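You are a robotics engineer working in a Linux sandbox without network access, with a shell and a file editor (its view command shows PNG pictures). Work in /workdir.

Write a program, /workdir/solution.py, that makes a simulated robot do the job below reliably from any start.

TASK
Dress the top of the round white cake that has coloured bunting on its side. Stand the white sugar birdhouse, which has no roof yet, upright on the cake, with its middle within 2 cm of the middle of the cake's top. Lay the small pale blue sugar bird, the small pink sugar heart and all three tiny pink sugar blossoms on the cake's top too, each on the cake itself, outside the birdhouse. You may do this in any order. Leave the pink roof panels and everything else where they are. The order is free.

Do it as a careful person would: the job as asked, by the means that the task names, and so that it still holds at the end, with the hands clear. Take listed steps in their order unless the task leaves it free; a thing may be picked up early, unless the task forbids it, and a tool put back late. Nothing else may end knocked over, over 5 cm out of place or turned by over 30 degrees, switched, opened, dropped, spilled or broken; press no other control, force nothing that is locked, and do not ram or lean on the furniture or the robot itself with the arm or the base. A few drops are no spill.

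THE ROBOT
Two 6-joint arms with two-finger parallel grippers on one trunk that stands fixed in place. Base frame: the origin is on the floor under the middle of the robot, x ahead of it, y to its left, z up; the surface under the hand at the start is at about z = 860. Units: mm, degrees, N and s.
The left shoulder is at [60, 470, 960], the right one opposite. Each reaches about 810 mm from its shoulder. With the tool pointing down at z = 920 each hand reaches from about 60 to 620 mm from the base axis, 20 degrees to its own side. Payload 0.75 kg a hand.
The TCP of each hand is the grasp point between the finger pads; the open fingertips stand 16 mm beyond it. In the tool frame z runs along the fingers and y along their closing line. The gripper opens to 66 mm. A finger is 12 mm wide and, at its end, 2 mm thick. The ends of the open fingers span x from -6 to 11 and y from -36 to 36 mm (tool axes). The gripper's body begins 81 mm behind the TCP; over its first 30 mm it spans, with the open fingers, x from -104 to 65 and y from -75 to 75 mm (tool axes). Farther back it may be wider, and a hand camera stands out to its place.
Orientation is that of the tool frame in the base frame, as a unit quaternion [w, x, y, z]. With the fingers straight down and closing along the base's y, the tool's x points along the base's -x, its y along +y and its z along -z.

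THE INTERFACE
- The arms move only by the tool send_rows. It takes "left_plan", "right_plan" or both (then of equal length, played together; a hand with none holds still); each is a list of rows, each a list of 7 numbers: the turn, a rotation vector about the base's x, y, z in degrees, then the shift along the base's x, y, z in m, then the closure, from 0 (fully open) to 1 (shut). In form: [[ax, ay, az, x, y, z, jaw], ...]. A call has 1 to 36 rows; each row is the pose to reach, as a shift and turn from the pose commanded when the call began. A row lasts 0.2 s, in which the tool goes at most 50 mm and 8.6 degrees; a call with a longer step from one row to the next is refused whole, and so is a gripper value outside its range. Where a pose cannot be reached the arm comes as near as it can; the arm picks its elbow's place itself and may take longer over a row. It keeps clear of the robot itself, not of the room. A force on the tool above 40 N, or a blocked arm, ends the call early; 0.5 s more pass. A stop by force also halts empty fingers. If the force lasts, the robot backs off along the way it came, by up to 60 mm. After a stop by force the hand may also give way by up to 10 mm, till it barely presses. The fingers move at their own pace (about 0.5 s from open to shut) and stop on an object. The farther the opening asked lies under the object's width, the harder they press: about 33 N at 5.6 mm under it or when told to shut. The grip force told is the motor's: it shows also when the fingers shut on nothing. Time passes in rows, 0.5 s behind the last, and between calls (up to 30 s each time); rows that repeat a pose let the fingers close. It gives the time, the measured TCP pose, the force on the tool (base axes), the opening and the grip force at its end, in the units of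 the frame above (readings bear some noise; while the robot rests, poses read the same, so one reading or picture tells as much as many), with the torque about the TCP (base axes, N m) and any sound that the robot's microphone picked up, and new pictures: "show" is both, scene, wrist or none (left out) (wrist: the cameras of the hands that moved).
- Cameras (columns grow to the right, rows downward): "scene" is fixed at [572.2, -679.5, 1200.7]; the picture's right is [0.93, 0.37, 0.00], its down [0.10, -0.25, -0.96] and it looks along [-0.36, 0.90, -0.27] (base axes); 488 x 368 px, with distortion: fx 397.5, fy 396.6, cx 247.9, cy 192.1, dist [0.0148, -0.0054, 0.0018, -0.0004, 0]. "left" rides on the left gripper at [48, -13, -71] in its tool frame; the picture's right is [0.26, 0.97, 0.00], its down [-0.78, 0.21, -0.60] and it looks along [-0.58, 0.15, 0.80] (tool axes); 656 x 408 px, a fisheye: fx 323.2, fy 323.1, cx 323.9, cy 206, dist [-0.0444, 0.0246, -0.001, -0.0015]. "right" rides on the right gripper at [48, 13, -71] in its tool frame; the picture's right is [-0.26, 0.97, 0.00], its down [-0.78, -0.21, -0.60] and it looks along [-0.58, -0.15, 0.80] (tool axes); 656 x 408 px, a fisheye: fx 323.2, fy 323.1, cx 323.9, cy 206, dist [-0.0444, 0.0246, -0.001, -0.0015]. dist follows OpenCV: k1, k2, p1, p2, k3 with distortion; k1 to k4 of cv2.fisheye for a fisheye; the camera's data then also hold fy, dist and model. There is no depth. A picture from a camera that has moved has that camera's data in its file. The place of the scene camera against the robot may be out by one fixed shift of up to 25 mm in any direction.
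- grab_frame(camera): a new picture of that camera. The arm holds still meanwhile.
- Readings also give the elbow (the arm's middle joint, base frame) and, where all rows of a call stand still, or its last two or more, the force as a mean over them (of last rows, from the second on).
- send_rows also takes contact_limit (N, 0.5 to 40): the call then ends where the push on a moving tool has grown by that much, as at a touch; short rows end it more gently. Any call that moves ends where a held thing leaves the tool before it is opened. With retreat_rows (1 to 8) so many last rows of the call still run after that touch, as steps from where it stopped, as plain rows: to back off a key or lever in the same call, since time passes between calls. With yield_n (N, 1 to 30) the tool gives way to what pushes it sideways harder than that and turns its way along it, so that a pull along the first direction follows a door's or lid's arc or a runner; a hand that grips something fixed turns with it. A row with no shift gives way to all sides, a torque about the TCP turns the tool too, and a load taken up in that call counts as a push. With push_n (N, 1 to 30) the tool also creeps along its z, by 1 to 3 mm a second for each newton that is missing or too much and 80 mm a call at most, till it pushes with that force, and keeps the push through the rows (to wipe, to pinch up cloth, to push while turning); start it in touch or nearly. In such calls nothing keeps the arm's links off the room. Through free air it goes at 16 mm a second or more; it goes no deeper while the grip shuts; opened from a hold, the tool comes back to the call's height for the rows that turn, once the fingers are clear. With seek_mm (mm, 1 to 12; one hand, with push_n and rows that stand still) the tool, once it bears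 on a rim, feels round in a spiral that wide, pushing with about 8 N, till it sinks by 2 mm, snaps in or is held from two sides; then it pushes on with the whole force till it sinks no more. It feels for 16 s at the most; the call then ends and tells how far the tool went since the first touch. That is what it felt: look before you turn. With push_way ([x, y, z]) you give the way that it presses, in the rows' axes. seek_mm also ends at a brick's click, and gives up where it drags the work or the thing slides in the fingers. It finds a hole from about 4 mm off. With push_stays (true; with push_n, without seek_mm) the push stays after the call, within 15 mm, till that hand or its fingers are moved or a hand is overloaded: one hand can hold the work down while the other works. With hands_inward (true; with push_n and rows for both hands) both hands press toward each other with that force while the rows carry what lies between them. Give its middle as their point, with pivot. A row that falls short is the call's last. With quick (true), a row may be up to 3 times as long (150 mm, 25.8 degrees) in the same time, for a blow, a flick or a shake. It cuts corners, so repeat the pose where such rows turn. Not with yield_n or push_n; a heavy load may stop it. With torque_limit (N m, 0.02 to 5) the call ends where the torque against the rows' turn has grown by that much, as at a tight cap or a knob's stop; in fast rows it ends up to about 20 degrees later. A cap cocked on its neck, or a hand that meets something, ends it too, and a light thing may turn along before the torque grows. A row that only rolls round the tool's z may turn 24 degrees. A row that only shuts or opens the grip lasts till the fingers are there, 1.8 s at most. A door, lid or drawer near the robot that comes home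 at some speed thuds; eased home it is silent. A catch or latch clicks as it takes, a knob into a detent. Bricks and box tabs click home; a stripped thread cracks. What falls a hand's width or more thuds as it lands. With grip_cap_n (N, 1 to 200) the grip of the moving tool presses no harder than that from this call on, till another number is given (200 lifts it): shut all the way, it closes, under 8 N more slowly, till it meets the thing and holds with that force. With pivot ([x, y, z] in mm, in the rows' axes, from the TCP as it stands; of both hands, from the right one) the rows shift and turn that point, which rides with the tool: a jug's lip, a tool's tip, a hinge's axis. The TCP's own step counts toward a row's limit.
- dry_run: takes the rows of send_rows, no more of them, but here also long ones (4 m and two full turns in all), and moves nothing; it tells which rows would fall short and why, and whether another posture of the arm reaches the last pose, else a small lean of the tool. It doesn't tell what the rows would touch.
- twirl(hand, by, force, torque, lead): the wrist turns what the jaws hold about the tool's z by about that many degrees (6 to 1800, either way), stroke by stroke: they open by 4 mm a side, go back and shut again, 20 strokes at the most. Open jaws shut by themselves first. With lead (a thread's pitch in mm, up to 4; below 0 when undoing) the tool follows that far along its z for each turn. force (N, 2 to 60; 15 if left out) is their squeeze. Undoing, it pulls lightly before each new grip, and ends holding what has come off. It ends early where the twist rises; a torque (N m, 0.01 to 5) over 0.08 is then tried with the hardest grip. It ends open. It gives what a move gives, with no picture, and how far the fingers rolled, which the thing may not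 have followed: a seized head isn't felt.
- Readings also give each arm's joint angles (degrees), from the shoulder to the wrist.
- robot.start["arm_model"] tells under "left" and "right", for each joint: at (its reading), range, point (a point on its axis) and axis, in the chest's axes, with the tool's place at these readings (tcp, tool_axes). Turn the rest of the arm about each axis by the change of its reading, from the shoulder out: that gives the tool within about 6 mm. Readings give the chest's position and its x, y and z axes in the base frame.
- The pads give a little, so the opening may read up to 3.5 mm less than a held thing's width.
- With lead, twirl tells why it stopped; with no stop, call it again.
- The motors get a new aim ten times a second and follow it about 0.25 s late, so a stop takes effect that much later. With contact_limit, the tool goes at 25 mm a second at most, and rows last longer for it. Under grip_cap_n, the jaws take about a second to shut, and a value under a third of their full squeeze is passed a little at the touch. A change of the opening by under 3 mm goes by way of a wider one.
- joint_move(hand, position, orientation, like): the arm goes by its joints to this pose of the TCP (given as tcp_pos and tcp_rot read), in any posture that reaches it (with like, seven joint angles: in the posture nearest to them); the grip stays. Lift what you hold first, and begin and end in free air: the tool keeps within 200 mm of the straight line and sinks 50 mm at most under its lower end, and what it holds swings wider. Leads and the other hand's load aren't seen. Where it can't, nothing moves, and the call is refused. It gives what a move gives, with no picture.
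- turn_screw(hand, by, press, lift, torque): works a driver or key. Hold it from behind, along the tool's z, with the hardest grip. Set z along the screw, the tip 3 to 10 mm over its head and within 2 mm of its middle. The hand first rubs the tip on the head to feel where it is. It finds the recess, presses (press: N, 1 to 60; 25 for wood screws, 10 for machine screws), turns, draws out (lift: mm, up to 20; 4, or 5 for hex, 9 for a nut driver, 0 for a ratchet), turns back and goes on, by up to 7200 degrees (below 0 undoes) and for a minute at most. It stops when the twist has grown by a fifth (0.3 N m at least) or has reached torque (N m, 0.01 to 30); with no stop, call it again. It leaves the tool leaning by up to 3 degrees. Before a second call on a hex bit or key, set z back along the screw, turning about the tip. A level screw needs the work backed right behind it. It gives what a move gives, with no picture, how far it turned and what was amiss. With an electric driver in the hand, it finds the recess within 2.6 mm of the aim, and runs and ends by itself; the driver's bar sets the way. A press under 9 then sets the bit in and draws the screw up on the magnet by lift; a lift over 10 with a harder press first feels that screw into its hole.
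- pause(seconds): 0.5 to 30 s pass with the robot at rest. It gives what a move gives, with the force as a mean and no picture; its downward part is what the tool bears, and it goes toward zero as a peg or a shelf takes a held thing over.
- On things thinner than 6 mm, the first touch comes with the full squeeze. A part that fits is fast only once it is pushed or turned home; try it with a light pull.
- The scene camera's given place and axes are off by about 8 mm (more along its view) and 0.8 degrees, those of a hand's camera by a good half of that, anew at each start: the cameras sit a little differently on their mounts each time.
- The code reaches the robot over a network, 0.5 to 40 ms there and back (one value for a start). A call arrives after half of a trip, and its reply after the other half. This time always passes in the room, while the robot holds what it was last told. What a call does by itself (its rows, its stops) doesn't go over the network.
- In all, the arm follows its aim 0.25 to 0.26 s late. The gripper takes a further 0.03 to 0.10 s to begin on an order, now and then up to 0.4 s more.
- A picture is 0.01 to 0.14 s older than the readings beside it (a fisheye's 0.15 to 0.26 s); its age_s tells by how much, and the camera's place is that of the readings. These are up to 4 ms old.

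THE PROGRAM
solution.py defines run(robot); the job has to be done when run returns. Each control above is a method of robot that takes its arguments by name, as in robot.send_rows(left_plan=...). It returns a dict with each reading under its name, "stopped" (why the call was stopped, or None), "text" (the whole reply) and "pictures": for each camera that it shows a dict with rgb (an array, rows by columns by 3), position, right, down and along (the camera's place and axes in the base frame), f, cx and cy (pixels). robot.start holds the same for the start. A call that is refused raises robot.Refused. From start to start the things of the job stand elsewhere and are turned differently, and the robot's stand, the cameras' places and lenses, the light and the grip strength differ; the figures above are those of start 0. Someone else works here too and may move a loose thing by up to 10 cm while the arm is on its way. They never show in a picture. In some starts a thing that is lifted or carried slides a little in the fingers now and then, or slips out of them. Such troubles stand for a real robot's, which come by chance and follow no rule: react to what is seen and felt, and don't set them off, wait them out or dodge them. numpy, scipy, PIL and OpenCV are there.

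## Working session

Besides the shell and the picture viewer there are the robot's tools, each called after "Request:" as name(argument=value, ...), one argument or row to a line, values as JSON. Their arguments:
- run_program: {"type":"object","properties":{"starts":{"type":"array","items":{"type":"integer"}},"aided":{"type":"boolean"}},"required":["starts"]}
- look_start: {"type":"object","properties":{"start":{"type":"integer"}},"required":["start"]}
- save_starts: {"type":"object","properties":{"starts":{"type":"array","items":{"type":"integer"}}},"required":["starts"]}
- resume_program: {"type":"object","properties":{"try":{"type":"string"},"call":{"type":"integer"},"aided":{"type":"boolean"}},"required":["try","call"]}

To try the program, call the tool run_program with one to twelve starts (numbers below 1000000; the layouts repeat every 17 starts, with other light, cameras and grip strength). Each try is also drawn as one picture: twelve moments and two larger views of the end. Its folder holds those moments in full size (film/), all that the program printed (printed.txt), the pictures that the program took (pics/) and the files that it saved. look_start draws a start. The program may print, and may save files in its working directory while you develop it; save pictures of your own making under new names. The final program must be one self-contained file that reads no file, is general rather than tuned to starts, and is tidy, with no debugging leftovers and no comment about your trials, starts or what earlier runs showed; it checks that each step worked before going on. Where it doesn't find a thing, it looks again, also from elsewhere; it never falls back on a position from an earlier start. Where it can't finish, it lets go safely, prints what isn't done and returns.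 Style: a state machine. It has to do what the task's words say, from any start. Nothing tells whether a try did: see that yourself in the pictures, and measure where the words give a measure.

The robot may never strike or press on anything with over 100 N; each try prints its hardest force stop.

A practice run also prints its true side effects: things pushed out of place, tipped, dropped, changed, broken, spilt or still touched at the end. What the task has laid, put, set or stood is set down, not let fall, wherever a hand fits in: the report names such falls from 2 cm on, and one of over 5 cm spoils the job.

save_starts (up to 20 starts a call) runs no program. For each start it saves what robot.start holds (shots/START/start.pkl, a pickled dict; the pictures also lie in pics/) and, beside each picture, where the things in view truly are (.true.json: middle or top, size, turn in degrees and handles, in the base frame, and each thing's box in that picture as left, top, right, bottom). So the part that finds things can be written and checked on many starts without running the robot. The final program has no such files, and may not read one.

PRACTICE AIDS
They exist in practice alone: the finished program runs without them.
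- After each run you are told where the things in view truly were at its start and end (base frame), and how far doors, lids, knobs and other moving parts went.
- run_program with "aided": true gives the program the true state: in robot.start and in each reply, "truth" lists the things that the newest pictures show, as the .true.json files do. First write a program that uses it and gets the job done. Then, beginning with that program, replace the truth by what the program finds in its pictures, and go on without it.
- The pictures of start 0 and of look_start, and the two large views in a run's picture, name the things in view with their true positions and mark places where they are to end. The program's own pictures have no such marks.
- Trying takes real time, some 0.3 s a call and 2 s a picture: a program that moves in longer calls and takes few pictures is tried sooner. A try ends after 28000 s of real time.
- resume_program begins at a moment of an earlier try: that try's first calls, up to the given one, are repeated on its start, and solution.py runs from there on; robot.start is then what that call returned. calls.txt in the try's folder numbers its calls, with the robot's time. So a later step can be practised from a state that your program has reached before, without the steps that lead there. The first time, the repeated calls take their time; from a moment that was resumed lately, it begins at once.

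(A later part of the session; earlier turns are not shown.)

```bash
cd /workdir && ls && wc -l src/*.py && cat src/f_job.py
```

```text
build.sh
dev
pics
runs
shots
solution.py
src
start0
  128 src/a_geometry.py
  311 src/b_camera.py
  312 src/c_things.py
  255 src/d_planner.py
  129 src/e_arm.py
  348 src/f_job.py
 1483 total
# ------------------------------------------------------------------ the job

# Stances of the left hand; the right hand's are their mirror images.
PARK = (200, 430, 1100, 0, 0)
SURVEY = ((280, 290, 1080, 10, 0), (400, 320, 1030, -70, 10), (440, 170, 1030, -120, 0),
          (330, 90, 1050, 40, 0), (260, 130, 1050, -30, 12))
LOOKOUTS = ((300, 200, 1020, -90, 0), (400, 120, 1020, 0, 0), (470, 260, 1020, -40, 0),
            (370, 230, 1020, 60, 0), (240, 80, 1020, -60, 0), (470, 110, 1010, -90, 8),
            (330, 370, 1020, -20, 0), (250, 250, 1020, -130, 0))
GRIP_FORCE = 12.0       # N
MOST_ATTEMPTS = {"bird": 10, "heart": 10, "blossom": 20, "birdhouse": 6}
MOST_STEPS = 500


def mirrored(hand, stance):
    return np.array(stance, float) * [1, SIDE[hand], 1, SIDE[hand], 1]


class Job:
    """The state machine. Each state is a method that returns the next state, or None at the end."""

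    def __init__(self, robot):
        self.robot = robot
        self.arms = {hand: Arm(robot, hand) for hand in SIDE}
        self.arm = None                     # the one at work; the other is parked
        self.calibration = self.scene = self.planner = None
        self.thing = self.plan = None       # what is being fetched, and by which grasp or nudge
        self.held_width = 0.0
        self.attempts = Counter()           # by the things' names
        self.misses = Counter()             # likewise, grasps that failed in a row
        self.lookouts = []                  # not yet tried in the present search
        self.viewpoints = []                # likewise, for the look at the finished cake
        self.touched = 0.0                  # when the hand last let go of something

    def run(self):
        state, failed_in_a_row = self.survey, 0
        for _ in range(MOST_STEPS):
            DBG(state.__name__, self.thing and self.thing.name, self.arm and self.arm.stance.round())
            try:
                state, failed_in_a_row = state(), 0
            except (Interrupted, self.robot.Refused) as trouble:
                print(f"{state.__name__}: {trouble}")
                failed_in_a_row += 1
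                state = self.recover if failed_in_a_row < 4 else None
            if state is None:
                break
        undone = self.undone(self.touched)
        print("Not done, or not seen done: " + ", ".join(undone) if undone else "The cake is dressed.")

    # -------------------------------------------------------------- helpers

    def use(self, hand):
        if self.arm is not None and self.arm.hand != hand:
            self.travel(mirrored(self.arm.hand, PARK))
        self.arm = self.arms[hand]

    def travel(self, goal, look=False):
        """Go to a stance over everything that stands in the way, and take a picture there."""
        arm, loaded = self.arm, self.scene.load is not None
        route = self.planner.route(arm.hand, arm.stance, goal, max(arm.opening, arm.aimed_opening),
                                   self.plan.hang if loaded else 0)
        arm.go(*route[:2], speed=18 if loaded else 24, show=look and len(route) == 2)
        if len(route) > 2:
            arm.go(goal, speed=10, show=look)
        if loaded:
            self.follow_load()
        if look:
            self.scene.notice(self.calibration.view(arm.hand, arm.reply))

    def rise(self, by, speed=8):
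        self.arm.go(raised(self.arm.hand, self.arm.stance, self.arm.stance[2] + by), speed=speed)

    def safe_height(self):
        """From where on the fingers may open and move freely."""
        house = self.scene.house
        return HEADROOM + (CAKE_TOP + HOUSE_SIZE[2] if house is None or on_cake(house) else CAKE_TOP)

    def look_from(self, hand, stance):
        """Take a picture from a stance, or from the safe height over it, with the fingers open."""
        self.use(hand)
        if self.arm.stance[2] < self.safe_height():
            self.rise(self.safe_height() - self.arm.stance[2], speed=20)
        self.arm.aimed_opening = FULL_OPENING
        self.travel(raised(hand, stance, max(stance[2], self.safe_height())), look=True)

    def look_at(self, hand, stance, rise):
        """Look at a stance's pinch point, from some way back along the fingers."""
        rise = max(rise, self.safe_height() - stance[2])
        back = rise * np.tan(np.radians(stance[4])) * heading(stance[3])
        self.look_from(hand, stance + np.r_[-back, rise, 0, 0])

    def cake_viewpoints(self, hand):
        """Stances from which the birdhouse on the cake stands out against the table."""
        middle = self.scene.cake.place
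        yaws = [bearing(middle - shoulder(hand)) + swing for swing in (0, -50, 50)]
        return [(hand, stance_at(hand, np.r_[middle[:2] - 90 * heading(yaw), 1060], yaw, 8))
                for yaw in yaws]

    def new_search(self, around):
        lookouts = [(hand, mirrored(hand, stance)) for hand in SIDE for stance in SURVEY[1:] + LOOKOUTS]
        self.viewpoints = self.cake_viewpoints("left") + self.cake_viewpoints("right")
        self.lookouts = sorted(lookouts + self.viewpoints, key=lambda lookout: norm(
            lookout[1][:2] + 20 * heading(lookout[1][3]) - around[:2]))

    def holding(self):
        return self.scene.load is not None and abs(self.arm.opening / self.held_width - 1) < 0.3

    def follow_load(self):
        if not self.holding():
            raise Interrupted(f"the {self.thing.name} has left the fingers")
        if self.thing is self.scene.house:
            self.thing.place = self.arm.pinch()[0] - self.plan.height * UP
            self.thing.yaw = self.arm.stance[3]

    def things(self):
        return [thing for thing in self.scene.pieces + [self.scene.house]
                if thing and thing is not self.scene.load]

    def seen_again(self, within):
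        """The thing being fetched as the newest picture shows it, or None."""
        near = [thing for thing in self.things() if thing.name == self.thing.name
                and thing.seen == self.scene.clock and norm(thing.place - self.thing.place) < within]
        return min(near, key=lambda thing: norm(thing.place - self.thing.place), default=None)

    def undone(self, seen_after=-1.0):
        wanted = Counter({name: kind.count for name, kind in KINDS.items()}, birdhouse=1)
        if self.scene:
            wanted -= Counter(thing.name for thing in self.things()
                              if thing.seen > seen_after and self.planner.in_place(thing))
        return list(wanted.elements())

    def grasp_of(self, thing, hands=SIDE):
        """A grasp, unless a decoration has twice escaped one as it lies."""
        hopeless = isinstance(thing, Piece) and self.misses[thing.name] >= 2
        return None if hopeless else self.planner.grasp(thing, hands)

    def replan(self, thing):
        """Plan anew for the hand at work, with the thing as it is seen now."""
        if thing is None or self.scene.house is None:
            raise Interrupted(f"the {self.thing.name} or the birdhouse has been moved")
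        self.thing = thing
        if self.planner.in_place(thing):
            return self.choose
        plan = self.grasp_of(thing, [self.arm.hand])
        if plan is None and isinstance(self.plan, Nudge):
            plan = self.planner.nudge(thing, [self.arm.hand])
        if plan is None:
            raise Interrupted(f"the {thing.name} can't be taken as it is")
        self.plan = plan
        return self.align

    # -------------------------------------------------------------- states

    def survey(self):
        """Look over the table with both hands, calibrate, and find the cake and the things."""
        views = []
        for hand, arm in self.arms.items():
            arm.jump(mirrored(hand, PARK))
        for stances in (SURVEY, LOOKOUTS[:4]):
            for hand, arm in self.arms.items():
                for stance in stances:
                    arm.go(mirrored(hand, stance), show=True)
                    views.append(View(hand, arm.reply))
                arm.go(mirrored(hand, PARK))
            self.calibration = Calibration(views)
            cake = next((fit for fit in find_solids("cake", views, [], (0,))
                         if fit.support > 0.4 and has_bunting(fit, views)), None)
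            DBG("agreement", [self.calibration.agreement(hand) for hand in SIDE], self.calibration.offsets)
            if cake and min(map(self.calibration.agreement, SIDE)) > 100:
                break
        else:
            print("The cake wasn't found, or the pictures of the table don't agree.")
            return None
        self.scene = Scene(cake, views)
        self.planner = Planner(self.scene)
        for hand, arm in self.arms.items():
            arm.offsets = self.calibration.offsets[hand]
            arm.jump(mirrored(hand, PARK))
        self.new_search(cake.place)
        return self.choose

    def choose(self):
        """Pick the next thing to fetch: the decorations, largest first, and then the birdhouse."""
        scene, planner = self.scene, self.planner
        DBG("   pieces", [(p.name, p.place.round().tolist(), int(p.flat)) for p in scene.pieces], "house", scene.house and scene.house.place, "cake", scene.cake.place)
        wanted = [name for name in self.undone() if self.attempts[name] < MOST_ATTEMPTS[name]]
        if not wanted:
            return self.inspect
        if scene.house is None:
            return self.search
        pieces = [piece for piece in scene.pieces if piece.name in wanted and not planner.in_place(piece)]
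        pieces.sort(key=lambda piece: (list(KINDS).index(piece.name), -piece.place[1]))
        away_from_house = [piece for piece in pieces if norm(piece.place - scene.house.place) > 95]
        unfound = Counter(wanted) - Counter(thing.name for thing in pieces + [scene.house])
        house = [scene.house] if "birdhouse" in wanted and not (unfound and self.lookouts) else []
        for plan_for, things in ((self.grasp_of, pieces), (planner.nudge, away_from_house),
                                 (self.grasp_of, house), (planner.nudge, pieces)):
            for thing in things:
                plan = plan_for(thing)
                if plan:
                    self.thing, self.plan = thing, plan
                    self.attempts[thing.name] += 1
                    return self.approach
        return self.search

    def search(self):
        """Look from one more place for what is missing."""
        if not self.lookouts:
            return self.inspect
        self.look_from(*self.lookouts.pop(0))
        return self.choose

    def approach(self):
        """See from a safe height that the thing is still where it was."""
        self.look_at(self.plan.hand, self.plan.stance, 60 + self.plan.depth)
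        return self.replan(self.seen_again(30))

    def align(self):
        """Hover just over the thing and measure it once more."""
        arm, plan, before = self.arm, self.plan, self.thing
        arm.grip(plan.opening)
        self.travel(raised(arm.hand, plan.stance, plan.stance[2] + 22 + plan.depth), look=True)
        thing = self.seen_again(14)
        if thing is None:
            raise Interrupted(f"the {before.name} isn't under the hand")
        self.thing = thing
        plan.stance[:3] += thing.place - before.place
        DBG("   moved", thing.place - before.place, plan.stance, type(plan).__name__, getattr(plan, "stroke", ""), round(getattr(plan, "cost", 0), 1), "gap", self.planner.clearance(plan.stance, gripper_points(plan.opening), thing).round(1))
        if self.planner.clearance(plan.stance, gripper_points(plan.opening), thing) < 1:
            raise Interrupted(f"there is no room around the {thing.name}")
        if isinstance(thing, Piece) and thing.flat != before.flat:
            raise Interrupted(f"the {thing.name} doesn't lie as it seemed to")
        return self.nudge if isinstance(plan, Nudge) else self.take

    def sink_to_surface(self, stance):
        self.arm.lower(stance, (14, 9, 6, 3.5))
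        self.arm.touch(stance[2] - 8, 1.5)

    def nudge(self):
        """Push a decoration along its surface to where, or until, it can be taken."""
        self.sink_to_surface(self.plan.stance)
        self.arm.go(self.arm.stance + self.plan.stroke, speed=4)
        DBG("   nudged", self.arm.pinch()[0] - self.arm.stance[:3], self.arm.reply[self.arm.hand + "_wrist_force"])
        self.arm.go(self.arm.stance - 0.1 * self.plan.stroke + [0, 0, 3, 0, 0])
        self.misses[self.thing.name], self.touched = 0, self.arm.reply["clock"]
        self.new_search(self.arm.stance)
        self.look_at(self.arm.hand, self.arm.stance, 60)
        return self.choose

    def take(self):
        """Sink around the thing, down to the surface for a decoration, close on it and lift it."""
        arm, grasp, thing = self.arm, self.plan, self.thing
        if isinstance(thing, Piece):
            self.sink_to_surface(grasp.stance)
            least = KINDS[thing.name].width
        else:
            arm.lower(grasp.stance, (grasp.depth + 10, grasp.depth / 2, 4, 0))
            least = grasp.width - 5
        arm.close(GRIP_FORCE)
        self.held_width = arm.opening
        self.misses[thing.name] += 1
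        DBG("   width", arm.opening, round(grasp.width, 1), arm.pinch()[0] - grasp.stance[:3])
        if not least < arm.opening < grasp.width + 1.5:
            raise Interrupted(f"the fingers missed the {thing.name}")
        self.scene.lift(thing)
        self.rise(15, speed=6)
        self.follow_load()
        self.misses[thing.name] = 0
        return self.carry

    def carry(self):
        """Bring the thing over its place on the cake, and look at the cake from there."""
        goal = self.planner.placing(self.thing, self.plan)
        if goal is not None:
            self.travel(self.hovering(goal), look=True)
        return self.lay

    def hovering(self, goal):
        return raised(self.arm.hand, goal, goal[2] - self.plan.height + self.plan.hang + HEADROOM)

    def lay(self):
        """Lower the load until it bears and let go; put it back if the cake has no place for it."""
        arm, grasp, thing = self.arm, self.plan, self.thing
        goal = self.planner.placing(thing, grasp) if self.scene.house else None
        goal = grasp.stance if goal is None else goal
        DBG("   lay", goal, self.arm.opening)
        self.travel(self.hovering(goal))
        if isinstance(thing, Piece):
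            arm.lower(goal, (9, 6))
            arm.touch(goal[2] - 10, 1.5)
        else:
            arm.lower(goal, (SLIDE + 9, SLIDE + 5))
            arm.touch(goal[2] - 14, 2)
        self.follow_load()
        arm.grip(min(max(grasp.opening - 4 - grasp.width, 8) + arm.opening, FULL_OPENING))
        self.scene.release(np.r_[arm.pinch()[0][:2], round(goal[2] - grasp.height)])
        self.touched = arm.reply["clock"]
        self.rise(20 + grasp.depth)
        return self.verify

    def verify(self):
        """Look at what was set down, if need be from several sides."""
        self.new_search(self.thing.place)
        if isinstance(self.thing, Piece) or not on_cake(self.thing):
            self.look_at(self.arm.hand, self.arm.stance, 40)
        for viewpoint in self.cake_viewpoints(self.arm.hand):
            if self.scene.clock > self.touched and self.seen_again(20):
                return self.choose
            self.look_from(*viewpoint)
        print(f"The {self.thing.name} is hard to see where it was set down.")
        return self.choose

    def inspect(self):
        """See each thing on the cake once more after the last one was let go."""
        unseen = [thing for thing in self.things() if on_cake(thing) and thing.seen < self.touched]
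        if not unseen or not self.viewpoints:
            return self.finish
        self.viewpoints.sort(key=lambda point: norm(point[1][:2] - unseen[0].place[:2]))
        self.look_from(*self.viewpoints.pop(0))
        return self.choose

    def recover(self):
        """After trouble: keep a thing that is still held, else open; rise and look."""
        if self.arm is None:
            return self.survey if self.scene is None else self.choose
        arm, holding = self.arm, self.holding()
        if not holding:
            self.scene.lose()
            if arm.aimed_opening == 0:
                arm.grip(self.plan.opening)
        spot = arm.stance
        self.rise(max(10, self.safe_height() + (self.plan.hang if holding else 0) - spot[2]), speed=12)
        arm.jump(arm.stance)
        if holding:
            self.attempts[self.thing.name] += 1
            return self.carry
        self.new_search(spot)
        self.look_at(arm.hand, arm.stance, 50)
        return self.choose

    def finish(self):
        if self.arm is not None:
            self.travel(mirrored(self.arm.hand, PARK))
        return None


def run(robot):
    Job(robot).run()
```

```bash
cd /workdir && cat src/d_planner.py src/e_arm.py
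```

```text
# ------------------------------------------------------------------ planning

LEANS = (0, 8, 15, 21, 26, 31, 38)
# Height, opening and cost of the grips on the birdhouse: below its hole, or else above it.
HOUSE_GRIPS = ((22.0, 64.0, 0), (22.0, 57.0, 3), (56.0, 62.0, 10), (72.0, 56.0, 15))
FINGER_ROOM = 7.0           # between each open finger and a decoration
RING = (45.0, 49.0)         # the decorations' distances from the middle of the cake
HEADROOM = 17.0             # under the fingertips while they travel
SLIDE = 14.0                # how far the birdhouse may sink between the fingers
NUDGE = 28.0                # how far a decoration is pushed when it can't be taken as it lies


def box_points(low, high):
    points = np.array(list(itertools.product(
        *(np.linspace(a, b, int((b - a) / 11) + 2) for a, b in zip(low, high)))))
    return points[((points == low) | (points == high)).any(1)]


GRIPPER_BODY = np.vstack([box_points((-32, -75, -111), (32, 75, -81)),          # rail
                          box_points((-104, -22, -150), (-55, 22, -100)),       # bracket
                          box_points((42, -25, -90), (67, 25, -66))])           # hand camera


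def gripper_points(opening):
    """Points all over the gripper, in tool axes."""
    shares, points = np.linspace(0, 1, 4, endpoint=False)[:, None, None], [GRIPPER_BODY]
    for side in (-1, 1):
        sections = finger_sections(opening, side)[:, [0, 1, 3, 2]]
        rings = np.concatenate([sections + s * (np.roll(sections, 1, 1) - sections) for s in shares], 1)
        points += [np.vstack(a + shares * (b - a)) for a, b in zip(rings, rings[1:])]
    return np.vstack(points)


def distance_to_house(points, place, yaw, size=HOUSE_SIZE[:2]):
    """From points to a birdhouse seen from above, or to its foot alone; below 0 inside."""
    beyond = abs((points[..., :2] - place[:2]) @ about_z(yaw)[:2, :2]) - size / 2
    return norm(np.maximum(beyond, 0)) + np.minimum(beyond.max(-1), 0)


def strain(hand, stance):
    """How awkward a stance is for the arm; infinite where it can't take it with ease."""
    q = stance_joints(hand, stance)
    return max(0, 58 - q[2]) / 12 + (q[5] / 130) ** 2 if comfortable(q) else np.inf


def stance_at(hand, point, yaw, lean):
    """A stance, its yaw counted so that turning to it never winds up the wrist."""
    swing = bearing(point - shoulder(hand))
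    return np.r_[point, swing + wrap(yaw - swing), lean]


def raised(hand, stance, z):
    """A stance at another height, drawn towards the shoulder as far as the arm's reach demands."""
    stance = np.r_[stance[:2], z, stance[3:]]
    while stance_joints(hand, stance)[2] < 40:
        stance[:2] -= 3 * heading(bearing(stance[:2] - shoulder(hand)[:2]))
    return stance


def cheapest(options, further_cost):
    """Of pairs of a cost and an option, the option that costs least with its further cost, or None."""
    best, least = None, np.inf
    for cost, option in sorted(options, key=lambda pair: pair[0]):
        if cost >= least:
            break
        cost += further_cost(option)
        if cost < least:
            best, least = option, cost
    return best


@dataclass
class Grasp:
    hand: str
    stance: np.ndarray
    cost: float
    opening: float
    width: float
    outline: np.ndarray     # of the thing seen from above, around the pinch point at yaw 0
    height: float           # of the pinch point over the thing's underside

    @property
    def depth(self):
        """How far the thing reaches up between the fingers."""
        return HOUSE_SIZE[2] - self.height if self.height else 0.0

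    @property
    def hang(self):
        """How far below the pinch point the thing may come."""
        return self.height + SLIDE if self.height else 0.0


@dataclass
class Nudge:
    hand: str
    stance: np.ndarray
    stroke: np.ndarray      # added to the stance
    opening = depth = 0.0


class Planner:
    """Finds stances for taking and laying things that the arms reach without touching anything."""

    def __init__(self, scene):
        self.scene = scene

    def clearance(self, stance, points, ignore):
        """The least gap from the gripper's points to the things; high parts need a wider one."""
        scene, house, spare = self.scene, self.scene.house, 0.05 * (TIP_Z - points[:, 2])
        tcp, axes = stance_pose(stance)
        points = tcp + points @ axes.T
        gaps = [np.full(len(points), 60.0)]

        def gap(level_gap, top):
            return np.hypot(np.maximum(level_gap, 0), np.maximum(points[:, 2] - top, 0)) - spare

        cake_top = CAKE_TOP if house else CAKE_TOP + HOUSE_SIZE[2]      # it may stand there unseen
        if stance[2] < cake_top - 5:
            gaps.append(gap(norm(points[:, :2] - scene.cake.place[:2]) - CAKE_RADIUS, cake_top))
        if house and house is not ignore:
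            gaps.append(gap(distance_to_house(points, house.place, house.yaw),
                            house.place[2] + HOUSE_SIZE[2]))
        for piece in scene.pieces:
            if piece is not ignore and norm(piece.place - stance[:3]) < 70:
                gaps.append(gap(norm(points[:, :2] - piece.place[:2]) - norm(piece.outline).max(),
                                piece.place[2] + 5))
        return np.min(gaps)

    def awkwardness(self, hand, stance, points, ignore):
        cost = strain(hand, stance)
        gap = self.clearance(stance, points, ignore) if np.isfinite(cost) else 0
        return cost + (max(0, 14 - gap) / 4) ** 2 if gap > 2 else np.inf

    def grasps(self, thing, hands):
        """The best grasp of a thing for each hand and lean that have one, the best first."""
        best = {}
        for yaw, point, misfit, opening, width, outline in self.grips(thing):
            points = gripper_points(opening)
            for hand, lean in itertools.product(hands, LEANS):
                stance = stance_at(hand, point, yaw, lean)
                cost = misfit + (lean / 20) ** 2 + self.awkwardness(hand, stance, points, thing)
                if cost < (best[hand, lean].cost if (hand, lean) in best else np.inf):
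                    best[hand, lean] = Grasp(hand, stance, cost, opening, width, outline,
                                             point[2] - thing.place[2])
        return sorted(best.values(), key=lambda grasp: grasp.cost)

    @staticmethod
    def grips(thing):
        """Ways to close on a thing: across the gables, or about across a decoration's least width."""
        if isinstance(thing, Solid):
            for yaw, (height, opening, cost) in itertools.product((0, 180), HOUSE_GRIPS):
                yield (thing.yaw + yaw, thing.place + height * UP, cost, opening, HOUSE_SIZE[1],
                       HOUSE_SHAPE[:, :2])
        elif thing.flat:
            outlines = {yaw: thing.outline @ about_z(yaw)[:2, :2] for yaw in range(0, 360, 10)}
            least = min(np.ptp(outline[:, 1]) for outline in outlines.values())
            for yaw, outline in outlines.items():
                width = np.ptp(outline[:, 1])
                middle = outline[:, 1].min() + width / 2
                if width < least + 3:
                    yield (yaw, thing.place + np.r_[middle * heading(yaw + 90), 0],
                           max(0, width - least - 1), width + 2 * FINGER_ROOM, width,
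                           outline - [0, middle])

    def grasp(self, thing, hands=SIDE):
        """The best grasp from which a thing can also be laid on the cake, or None."""
        return next((grasp for grasp in self.grasps(thing, hands)
                     if self.placing(thing, grasp) is not None), None)

    def room_around(self, piece, spot):
        """How far a spot, on the level of a decoration, is from edges and from the other things."""
        scene, level = self.scene, piece.place[2]
        out = norm(spot - scene.cake.place[:2])
        gaps = [CAKE_RADIUS - 10 - out] if on_cake(piece) else [
            out - CAKE_RADIUS, *(spot - WORK_ORIGIN - 10), *(WORK_ORIGIN + WORK_SIZE - 60 - spot)]
        if scene.house.place[2] == level:
            gaps.append(distance_to_house(spot, scene.house.place, scene.house.yaw))
        return min(gaps + [2 * (norm(spot - other.hull()).min() - 8) for other in scene.pieces
                           if other is not piece and other.place[2] == level])

    def nudge(self, piece, hands=SIDE):
        """A stroke of the shut fingers that tips a decoration flat and into the open, or None."""
        options, push = [], NUDGE / 3 if on_cake(piece) else NUDGE
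        for way in range(0, 360, 10):
            along = piece.outline @ heading(way)
            room = self.room_around(piece, piece.place[:2] + push * heading(way))
            if room < 10:
                continue
            stroke = np.r_[(push + FINGER_ROOM) * heading(way), 0, 0, 0]
            cost = max(0, 45 - room) / 2 + (0 if piece.flat else 2 * np.ptp(along))
            behind = piece.place[:2] + (along.min() - FINGER_ROOM - 2) * heading(way)
            for hand, lean, yaw, aside in itertools.product(hands, LEANS, (way - 90, way + 90), (0, 3, 6)):
                point = np.r_[behind - aside * heading(yaw), piece.place[2]]
                options.append((cost + 2 * aside + (lean / 20) ** 2,
                                Nudge(hand, stance_at(hand, point, yaw, lean), stroke)))
        points = gripper_points(0)
        return cheapest(options, lambda nudge: max(
            self.awkwardness(nudge.hand, nudge.stance + share * nudge.stroke, points, piece)
            for share in (0, 0.3, 0.6, 1)))

    def house_pose(self):
        """Where the birdhouse stands on the cake, or is meant to."""
        house, middle = self.scene.house, self.scene.cake.place + CAKE_HEIGHT * UP
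        if on_cake(house) and house is not self.scene.load:
            return house.place, house.yaw
        hand = "left" if house and house.place[1] > middle[1] else "right"
        return middle, bearing(middle - shoulder(hand))

    def in_place(self, thing):
        """Whether a thing was set down on the cake and is where it should be."""
        scene = self.scene
        if not scene.records_of(thing):
            return False
        if isinstance(thing, Solid):
            return norm(scene.offset(thing)) < 13
        return (thing.flat and norm(scene.offset(thing)) < 59
                and norm(scene.offset(thing) + thing.outline).max() < 71
                and distance_to_house(thing.hull(), *self.house_pose(), HOUSE_FOOT).min() > 1)

    def placing(self, thing, grasp):
        """The stance at which to let go of a thing on the cake, or None."""
        hand, lean = grasp.hand, grasp.stance[4]
        middle, house_pose = self.scene.cake.place + CAKE_HEIGHT * UP, self.house_pose()
        others = [piece.hull() for piece in filter(on_cake, self.scene.pieces) if piece is not thing]
        options = []
        if isinstance(thing, Solid):
            for yaw in range(0, 360, 5):
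                room = min([distance_to_house(hull, middle, yaw, HOUSE_FOOT).min() for hull in others],
                           default=30)
                if room > 3:
                    options.append(((max(0, 14 - room) / 3) ** 2,
                                    stance_at(hand, middle + grasp.height * UP, yaw, lean)))
        else:
            for radius, angle, yaw in itertools.product(RING, range(0, 360, 12), range(0, 360, 20)):
                point = middle + np.r_[radius * heading(angle), 0]
                hull = point[:2] + grasp.outline @ about_z(yaw)[:2, :2].T
                room = min([distance_to_house(hull, *house_pose).min(),
                            CAKE_RADIUS - norm(hull - middle[:2]).max()]
                           + [norm(hull[:, None] - other).min() - 4 for other in others])
                if room > 5:
                    options.append(((max(0, 15 - room) / 3) ** 2, stance_at(hand, point, yaw, lean)))
        points, hover = gripper_points(grasp.opening - 4), np.r_[(HEADROOM + SLIDE) * UP, 0, 0]
        return cheapest(options, lambda stance: (
            strain(hand, stance + hover) + abs(stance[3] - grasp.stance[3]) / 300
            + self.awkwardness(hand, stance, points, thing)))

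    def route(self, hand, start, goal, opening, hang):
        """Stances that lead up, over everything and down; a load may hang below the fingertips."""
        points = gripper_points(opening)
        for level in (CAKE_TOP + HEADROOM + hang, CAKE_TOP + HOUSE_SIZE[2] + HEADROOM):
            a, b = (raised(hand, stance, max(stance[2], level)) for stance in (start, goal))
            if all(self.clearance(a + share * (b - a), points, self.scene.load) > 6
                   for share in np.linspace(0, 1, 40)):
                break
        return [a, b] if goal[2] >= level else [a, b, goal]
# ------------------------------------------------------------------ moving an arm

class Interrupted(Exception):
    """A step didn't go as planned; the job lets go, looks again and plans anew."""


class Arm:
    """Moves one hand's pinch point through stances, making up for its soft joints."""

    FRICTION = np.array([0.2, 0.95, 0.38, 0.12, 0.18, 0.18])    # how far each joint trails
    SAG = np.array([0.0, 1.15, 0.3, 0.0, 0.1, 0.0])

    def __init__(self, robot, hand):
        self.robot, self.hand, self.reply = robot, hand, robot.start
        self.offsets = np.zeros(6)
        self.aimed_opening = FULL_OPENING
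        self.stance = self.aim = None       # where the hand is wanted; the joints last commanded
        self.lead, self.trim = np.zeros(6), np.zeros(6)

    @property
    def opening(self):
        return self.reply[self.hand + "_width"]

    @property
    def upward_force(self):
        return self.reply[self.hand + "_wrist_force"][2]

    def pinch(self):
        """Where the pinch point truly is, and the tool's axes."""
        tcp, axes = forward(self.hand, read_joints(self.hand, self.reply) + self.offsets)
        return tcp + axes @ pinch_point(self.stance[4]), axes

    def joints_at(self, stance):
        return stance_joints(self.hand, stance) - self.offsets

    def aim_for(self, joints):
        return joints + self.lead - self.SAG + self.trim

    def jump(self, stance):
        """Go through free air to a stance, which also tells anew what the robot aims at."""
        self.stance = np.array(stance, float)
        self.lead, self.trim = np.zeros(6), np.zeros(6)
        self.aim = self.joints_at(self.stance) - self.SAG
        tcp, axes = forward(self.hand, self.aim)
        x, y, z, w = Rotation.from_matrix(axes).as_quat().tolist()
        self.reply = self.robot.joint_move(hand=self.hand, position=tcp.tolist(),
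                                           orientation=[w, x, y, z])

    def send(self, aims, show=False, **options):
        for first in range(0, len(aims), 36):
            part = aims[first:first + 36]
            tcp, axes = forward(self.hand, self.aim)
            closure = float(np.clip(1 - self.aimed_opening / FULL_OPENING, 0, 1))
            rows = [[*turn_vector(a @ axes.T).tolist(), *((p - tcp) / 1000).tolist(), closure]
                    for p, a in (forward(self.hand, aim) for aim in part)]
            shown = "wrist" if show and first + 36 >= len(aims) else "none"
            self.reply = self.robot.send_rows(**{self.hand + "_plan": rows}, show=shown, **options)
            self.aim = part[-1]
            if self.reply["stopped"] or "out of reach" in self.reply["text"]:
                self.take_measured_stance()
                raise Interrupted(self.reply["stopped"] or "a pose was out of reach")

    def take_measured_stance(self):
        point, axes = self.pinch()
        yaw = self.stance[3] + wrap(bearing(axes[:, 1]) - 90 - self.stance[3])
        self.stance = np.r_[point, yaw, self.stance[4]]
        self.aim = read_joints(self.hand, self.reply)
        self.lead, self.trim = np.zeros(6), self.aim - self.joints_at(self.stance) + self.SAG

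    def go(self, *stances, speed=24.0, show=False):
        """Pass through stances, at speed mm a row at most, gently at the start and end of each leg."""
        aims, before = [], self.joints_at(self.stance)
        for goal in stances:
            leg = np.array(goal, float) - self.stance
            rows = max(1, int(np.ceil(1.3 * max(norm(leg[:3]) / speed, norm(leg[3:]) / 5.5))))
            for share in np.linspace(0, 1, rows + 1)[1:]:
                share = 0.5 * share + 0.5 * share * share * (3 - 2 * share)
                joints = self.joints_at(self.stance + share * leg)
                self.lead = np.clip(self.lead + 3 * (joints - before), -self.FRICTION, self.FRICTION)
                aims.append(self.aim_for(joints))
                before = joints
            self.stance = self.stance + leg
        self.send(aims + aims[-1:] * (2 if show else 0), show)

    def shifted(self, z):
        return np.r_[self.stance[:2], z, self.stance[3:]]

    def correct(self):
        """Learn from how far the joints have stayed off the wanted stance."""
        miss = self.joints_at(self.stance) - read_joints(self.hand, self.reply)
        self.trim = np.clip(self.trim + 0.6 * miss, -2.5, 2.5)

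    def lower(self, goal, heights):
        """Sink towards a stance, correcting the aim at each of some heights over it."""
        for height in heights:
            self.go(goal + [0, 0, height, 0, 0], speed=8)
            self.correct()
            DBG("   lower", height, self.pinch()[0] - self.stance[:3], self.upward_force)

    def touch(self, lowest, step):
        """Sink in small steps until two of them bring the hand hardly lower, then ease the push."""
        heights, free_force = [self.pinch()[0][2]], self.upward_force
        free_lag = heights[0] - self.stance[2]
        while heights[-1] > lowest and self.stance[2] > lowest - 8:
            self.go(self.shifted(self.stance[2] - step))
            heights.append(self.pinch()[0][2])
            free_lag = min(free_lag, heights[-1] - self.stance[2])
            DBG("   touch", self.stance[2].round(1), self.pinch()[0] - self.stance[:3], self.upward_force)
            pressed = self.upward_force > free_force + 7
            if len(heights) > 2 and heights[-3] - heights[-1] < (1.0 if pressed else 0.4) * step:
                self.stance[2], self.lead = heights[-1] - free_lag, self.lead / 2
                self.send([self.aim_for(self.joints_at(self.stance))])
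                DBG("   eased", self.stance[2].round(1), self.pinch()[0] - self.stance[:3], self.upward_force)
                return
        raise Interrupted("no surface was felt")

    def grip(self, opening):
        self.aimed_opening = opening
        self.send([self.aim] * 3)

    def close(self, force):
        """Shut the fingers with a gentle force, and wait until they have come to rest."""
        self.aimed_opening = 0.0
        for rows in (6, 2, 2, 2, 2):
            before = self.opening
            self.send([self.aim] * rows, grip_cap_n=force)
            DBG("   close", self.opening, self.reply[self.hand + "_grasp_force"], self.upward_force)
            if before - self.opening < 0.4:
                break
```

```bash
cd /workdir && cat src/c_things.py; cat build.sh; cat dev/rec.py 2>/dev/null || ls dev src
```

```text
# ------------------------------------------------------------------ finding the things

WORK_ORIGIN = np.array([195.0, -480.0])         # where on the table the things are looked for
WORK_SIZE = np.array([465.0, 960.0])
CAKE_RADIUS, CAKE_HEIGHT = 76.0, 100.0
CAKE_TOP = TABLE + CAKE_HEIGHT
CAKE_SHAPE = np.array([[*(radius * heading(angle)), z] for angle in range(0, 360, 8)
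                       for radius, z in ((77, 2), (76, 93), (73.5, 98), (68, CAKE_HEIGHT))])
HOUSE_SIZE = np.array([67.0, 45.0, 91.0])       # from eave to eave, from gable to gable, height
HOUSE_FOOT = np.array([48.0, 45.0])
HOUSE_SHAPE = np.array([[x, y, z] for y in (-22.5, 22.5)
                        for x, z in ((-24, 0), (24, 0), (33.5, 60), (0, 91), (-33.5, 60))])
SHAPES = {"cake": CAKE_SHAPE, "birdhouse": HOUSE_SHAPE}
PIECE_HEIGHT = 3.0


@dataclass
class Kind:
    count: int
    tint: tuple         # log(red / green) and log(blue / green), against white
    tolerance: float
    areas: tuple        # the least and the most that it seems to cover when it lies flat
    width: float        # the least that the fingers read on it


KINDS = {"bird": Kind(1, (-0.09, 0.08), 0.07, (360, 570), 15.0),
         "heart": Kind(1, (0.50, 0.33), 0.17, (120, 205), 11.0),
         "blossom": Kind(3, (0.24, 0.12), 0.12, (62, 128), 7.5)}


class Solid:
    """A white convex thing of known shape, placed by the middle of its foot."""

    def __init__(self, name, place, yaw=0.0):
        self.name, self.place, self.yaw = name, np.array(place, float), yaw
        self.sighted, self.support = 0, 0.0     # outline points in sight; the share borne out
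        self.seen = 0.0                         # when a picture last showed it

    def corners(self):
        return SHAPES[self.name] @ about_z(self.yaw).T + self.place

    def outline(self, view):
        """Points along the outline that a view has of it, and the outward direction at each."""
        rays = self.corners() - view.place
        ahead = rays.mean(0) / norm(rays.mean(0))
        across = np.linalg.svd(ahead[None])[2][1:]
        flat = rays @ across.T / np.maximum(rays @ ahead, 1)[:, None]
        loop = rays[cv2.convexHull(flat.astype(np.float32), returnPoints=False)[:, 0]]
        ends = np.roll(loop, -1, 0)
        normals = np.cross(loop, ends)
        normals *= (-np.sign(normals @ ahead) / norm(normals))[:, None]
        marks = np.r_[0, np.cumsum(norm(ends - loop))]
        way = np.interp(np.arange(1, marks[-1], 3), marks, np.arange(len(marks)))
        edge, share = way.astype(int), way[:, None] % 1
        return view.place + loop[edge] + share * (ends - loop)[edge], normals[edge]

    def cover(self, view, margin):
        """A mask of the pixels that it takes up in a view, with a margin in mm."""
        points, outward = self.outline(view)
        outward, first = np.unique(outward, axis=0, return_index=True)
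        limits = margin / norm(points[first] - view.place)
        inside = np.ones(view.free.shape, bool)
        for normal, limit in zip((outward @ view.axes).astype(np.float32), limits):
            inside &= view.rays @ normal < limit
        return inside.astype(np.float32)

    def edges(self, view, usable, reach):
        """For each outline point in sight: how far outside it white ends, and how clearly."""
        points, outward = self.outline(view)
        steps = np.linspace(-reach - 2, reach + 2, int(4 * reach) + 9)
        probes = points[:, None] + steps[:, None] * outward[:, None]
        seen = (view.sample(usable, probes).min(1) > 0.99) & (norm(points - view.place) < 520)
        if self.name == "birdhouse":        # without a roof it has no ridge
            seen &= points[:, 2] < self.place[2] + HOUSE_SIZE[2] - 1
        pale = view.sample(view.pale, probes)
        drops = sum(pale[:, i:i - 8 or None] * np.sign(4 - i) for i in range(9)) / 4
        return points[seen], outward[seen], steps[4:-4][drops.argmax(1)][seen], drops.max(1)[seen]

    def fitted(self, views, others):
        """A copy, shifted and turned onto its outline in the views."""
        fit = Solid(self.name, self.place, self.yaw)
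        usable = [unhidden(view, others) for view in views]
        for reach in (14, 8, 4, 3):
            points, outward, misses, drops = map(np.concatenate, zip(
                *(fit.edges(view, mask, reach) for view, mask in zip(views, usable))))
            rows = np.c_[outward[:, :2], np.radians(np.cross(points - fit.place, outward)[:, 2])]
            change = np.zeros(3)
            for _ in range(4):
                left = misses - rows @ change
                weighted = rows.T * np.clip(drops / 0.15, 0, 1) ** 2 / (1 + (3 * left / reach) ** 2)
                change = np.linalg.solve(weighted @ rows + 0.5 * np.eye(3), weighted @ misses)
            fit.place, fit.yaw = fit.place + np.r_[change[:2], 0], fit.yaw + change[2]
        good = (drops > 0.07) & (abs(misses - rows @ change) < 1.8)
        fit.sighted, fit.support = len(good), good.sum() / (len(good) + 12)
        fit.seen = views[-1].clock
        return fit

    def missing_from(self, view, others):
        """Whether a view shows the table where this should be."""
        inside = self.cover(view, -4) * unhidden(view, others) > 0.5
        return inside.sum() > 400 and np.mean(np.maximum(*view.surfaces())[inside]) > 0.6


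def unhidden(view, solids):
    """The pixels of a view that show neither the fingers nor any of the solids."""
    return np.min([view.free] + [1 - solid.cover(view, 2) for solid in solids if solid], 0)


def find_solids(name, views, others, yaws):
    """Fits of a solid to the white spots on the table that are about its size, the best first."""
    step, (width, _, height) = 4.0, np.ptp(SHAPES[name], axis=0)
    white, seen = 0, 0
    for view in views:
        usable = unhidden(view, others)
        both = cv2.merge([np.clip((view.pale - 0.6) / 0.15, 0, 1) * usable, usable])
        for z in TABLE + height * np.array([0.15, 0.45, 0.75]):
            layer = view.sample(both, table_grid(step, z, WORK_ORIGIN, WORK_SIZE))
            white, seen = white + layer[..., 0], seen + layer[..., 1]
    filled = (white / (seen + 0.5)) ** 2
    response = blur(filled, width / 6 / step) - blur(filled, width / 1.5 / step)
    fits = []
    for _ in range(4):
        row, col = map(int, np.unravel_index(response.argmax(), response.shape))
        cv2.circle(response, (col, row), int(width / 2 / step), -1, -1)
        place = np.r_[WORK_ORIGIN + step * np.array([row, col]), TABLE]
        fits += [Solid(name, place, yaw).fitted(views, others) for yaw in yaws]
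    return sorted(fits, key=lambda fit: -fit.support)


def has_bunting(cake, views):
    angles, heights = np.meshgrid(np.radians(np.arange(0, 360, 2)), np.arange(50, 85, 2))
    radial = np.stack([np.cos(angles), np.sin(angles), 0 * angles], -1)
    band = cake.place + 0.98 * CAKE_RADIUS * radial + heights[..., None] * UP
    shares = [0.0]
    for view in views:
        rays = view.place - band
        facing = ((rays * radial).sum(-1) > 0.4 * norm(rays)) & (view.sample(view.free, band) > 0.99)
        if facing.sum() > 200:
            shares.append(np.mean(view.sample(view.pale, band)[facing] < 0.6))
    return 0.05 < max(shares) < 0.7


@dataclass(eq=False)
class Piece:
    """A small decoration, placed by the middle of its underside."""
    name: str
    place: np.ndarray
    outline: np.ndarray     # seen from above, around its place
    flat: bool              # whether it has the area of one that lies flat
    coarseness: float       # mm to a pixel in the picture that gave its place
    seen: float             # when a picture last showed it

    def hull(self):
        return self.place[:2] + self.outline


def find_pieces(view, usable, white, cake, level):
    """The decorations that a view shows whole, on the table or on the cake's top."""
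    step = 0.7
    region = (WORK_ORIGIN, WORK_SIZE) if level == TABLE else (cake.place[:2] - 80, (160, 160))
    grid = table_grid(step, level + PIECE_HEIGHT, *region)
    seen = (view.sample(usable, grid) > 0.99) & (view.footprint(grid) < 2.4)
    seen[[0, -1]] = seen[:, [0, -1]] = False
    if seen.mean() < 0.005:
        return []
    rgb = view.sample(blur(view.rgb.astype(np.float32), 0.6), grid) + 10
    red, blue = rgb[..., 0] / rgb[..., 1], rgb[..., 2] / rgb[..., 1]
    if level == TABLE:      # wood lacks blue and the mat lacks red; the decorations have both
        wood, mat = view.surfaces()
        ground = view.sample(wood | mat, grid) > 0
        strength = blue * np.clip((red - 0.3) / 0.45, 0, 1) * np.clip(rgb[..., 1] / 60, 0, 1)
        usual = np.median(np.r_[strength[seen & ground & (red > 1.1)], 0.7])
        strength = np.where(seen, np.clip(strength, usual - 0.05, 2), usual)
        strength = strength - cv2.medianBlur((strength * 127).astype(np.uint8), 71) / 127
        threshold, wall = 0.1, CAKE_RADIUS + 5
    else:
        strength = np.hypot(red - np.median(red[seen]), blue - np.median(blue[seen])) * seen
        threshold, wall = 0.045, 0
        ground = strength < threshold
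    count, labels, boxes, _ = cv2.connectedComponentsWithStats(np.uint8(strength > threshold))
    pieces = []
    for label in range(1, count):
        col, row, width, height, cells = boxes[label]
        if not 20 < cells * step ** 2 < 1400:
            continue
        box = np.s_[max(row - 9, 0):row + height + 9, max(col - 9, 0):col + width + 9]
        blob = labels[box] == label
        peak = np.percentile(strength[box][blob], 80)
        blob &= strength[box] > 0.5 * peak
        near, far = (cv2.dilate(blob.astype(np.uint8), disc(radius)) > 0 for radius in (2, 9))
        open_ground = norm(grid[box][..., :2] - cake.place[:2]) > wall
        around = far & seen[box] & (labels[box] != label)
        if not seen[box][near & open_ground].all() or ground[box][around].sum() < 0.6 * around.sum():
            continue
        core = blob & (strength[box] > 0.85 * peak)
        tint = np.log([np.median(red[box][core]), np.median(blue[box][core])]) - white
        points = grid[box][blob][:, :2].copy()
        place, area = np.r_[points.mean(0), level], len(points) * step ** 2
        outline = cv2.convexHull(points)[:, 0] - place[:2]
        for name, kind in KINDS.items():
            least, most = kind.areas
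            if norm(tint - kind.tint) < kind.tolerance and 0.3 * least < area < 1.8 * most:
                pieces.append(Piece(name, place, outline, least < area < most,
                                    view.footprint(place), view.clock))
    return pieces


def on_cake(thing):
    return thing is not None and thing.place[2] == CAKE_TOP


class Scene:
    """Where the cake, the birdhouse and the decorations are, as the newest pictures tell."""

    def __init__(self, cake, views):
        self.cake, self.pieces = cake, []
        self.load = None            # the thing in the hand
        self.laid = []              # what was set down on the cake: name, and offset from its middle
        self.clock = views[-1].clock
        self.white = {hand: self.white_of([v for v in views if v.hand == hand]) for hand in SIDE}
        self.house = self.find_house(views, 0.5)
        for view in views:
            self.notice_house(view)
            self.notice_pieces(view)

    def white_of(self, views):
        """The tint that a camera gives to the cake's white top."""
        top = table_grid(4, CAKE_TOP, self.cake.place[:2] - 45, (90, 90))
        rgb = np.vstack([v.sample(v.rgb, top)[v.sample(v.free, top) > 0.99] for v in views]) + 10.0
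        return np.median(np.log(rgb[:, ::2] / rgb[:, 1:2]), 0) if len(rgb) else np.zeros(2)

    def find_house(self, views, support):
        fits = find_solids("birdhouse", views, [self.cake], (0, 45, 90, 135))
        return next((fit for fit in fits if fit.support > support and fit.sighted > 75), None)

    def find_house_on_cake(self, view):
        top = self.cake.place + CAKE_HEIGHT * UP
        places = [top] + [top + np.r_[30 * heading(angle), 0] for angle in range(0, 360, 45)]
        fit = max((Solid("birdhouse", place, yaw).fitted([view], [self.cake])
                   for place in places for yaw in (0, 45, 90, 135)), key=lambda fit: fit.support)
        return fit if fit.support > 0.72 and norm(fit.place - top) < 60 else None

    def offset(self, thing):
        return thing.place[:2] - self.cake.place[:2]

    def records_of(self, thing):
        return [record for record in self.laid if on_cake(thing) and record[0] == thing.name
                and norm(self.offset(thing) - record[1]) < 16]

    def lift(self, thing):
        for record in self.records_of(thing)[:1]:
            self.laid.remove(record)
        self.pieces = [piece for piece in self.pieces if piece is not thing]
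        self.load = thing

    def release(self, place):
        self.load.place = place
        if on_cake(self.load):
            self.laid.append((self.load.name, tuple(self.offset(self.load))))
        self.load = None

    def lose(self):
        if self.load is self.house:
            self.house = None
        self.load = None

    def notice(self, view):
        self.clock = view.clock
        self.notice_cake(view)
        if self.load is None or self.load is not self.house:
            self.notice_house(view)
        self.notice_pieces(view)

    def notice_cake(self, view):
        fit = self.cake.fitted([view], [self.house])
        if fit.support < 0.45 and self.cake.missing_from(view, [self.house]):
            fit = find_solids("cake", [view], [self.house], (0,))[0]
        if fit.support > 0.5 and fit.sighted > 70:
            for thing in filter(on_cake, self.pieces + [self.house]):
                thing.place = thing.place + (fit.place - self.cake.place)
            self.cake = fit

    def notice_house(self, view):
        if self.house:
            fit = self.house.fitted([view], [self.cake])
            DBG('   house fit', fit.place - self.cake.place, round(fit.yaw), fit.sighted, round(fit.support, 2))
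            if fit.support > 0.66 and (fit.sighted > 42 or on_cake(fit)):
                self.house = fit
            elif self.house.missing_from(view, [self.cake]):
                self.house = None
        self.house = self.house or self.find_house([view], 0.72) or self.find_house_on_cake(view)

    def notice_pieces(self, view):
        rim = self.cake.place + [[*(71 * heading(angle)), CAKE_HEIGHT] for angle in range(0, 360, 6)]
        top = cv2.fillPoly(np.zeros_like(view.free), [np.int32(np.round(view.pixels(rim)))], 1)
        in_front = [self.house] if self.house and self.house.place[2] > TABLE + 50 else []
        for level, usable in ((TABLE, unhidden(view, [self.cake, self.house])),
                              (CAKE_TOP, top * unhidden(view, in_front))):
            found = find_pieces(view, usable, self.white[view.hand], self.cake, level)
            for piece in [piece for piece in self.pieces if piece.place[2] == level]:
                twin = min((new for new in found if new.name == piece.name),
                           key=lambda new: norm(new.place - piece.place), default=None)
                spot = piece.place + np.c_[1.6 * piece.outline, np.full(len(piece.outline), PIECE_HEIGHT)]
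                if twin and norm(twin.place - piece.place) < 12:
                    if twin.coarseness > max(1.2 * twin.flat, piece.coarseness):
                        found.remove(twin)
                        piece.seen = view.clock
                    else:
                        self.pieces.remove(piece)
                elif view.sample(usable, spot[None]).min() > 0.99 and view.footprint(piece.place) < 1.8:
                    self.pieces.remove(piece)
            self.pieces += found
#!/bin/bash
cd /workdir
python - "$@" <<'PY'
import glob,sys
parts=[open(f).read().strip('\n') for f in sorted(glob.glob('src/*.py'))]
s='\n\n\n'.join(parts)+'\n'
for a in sys.argv[1:]:
    if a.endswith('.py'): s+=open(a).read()
if 'dev' in sys.argv: s+='\nDBG = print\n'+open('dev/rec.py').read()
else: s=''.join(l for l in s.splitlines(True) if not l.lstrip().startswith('DBG('))
open('solution.py','w').write(s)
compile(s,'solution.py','exec')
print(len(s.splitlines()),'lines')
PY


import pickle as _pk, sys as _sys
class _Rec:
    def __init__(s, r): s._r = r; s.start = r.start; s.Refused = r.Refused; s.log = [('start', {}, r.start)]; s.pics = 0
    def __getattr__(s, n):
        def f(**k):
            o = getattr(s._r, n)(**k); s.log.append((n, k, o))
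            if o.get('pictures'): print(f'   [pic {s.pics} call {len(s.log)-1} t {o["clock"]}]'); s.pics += 1
            return o
        return f
_run = run
def run(robot):
    np.set_printoptions(precision=2, suppress=True, linewidth=200)
    r = _Rec(robot); out = _sys.stdout; _sys.stdout = open('log.txt', 'w')
    try: _run(r)
    finally:
        _sys.stdout.close(); _sys.stdout = out
        _pk.dump(r.log, open('log.pkl', 'wb'))
        print(open('log.txt').read().splitlines()[-1])
```

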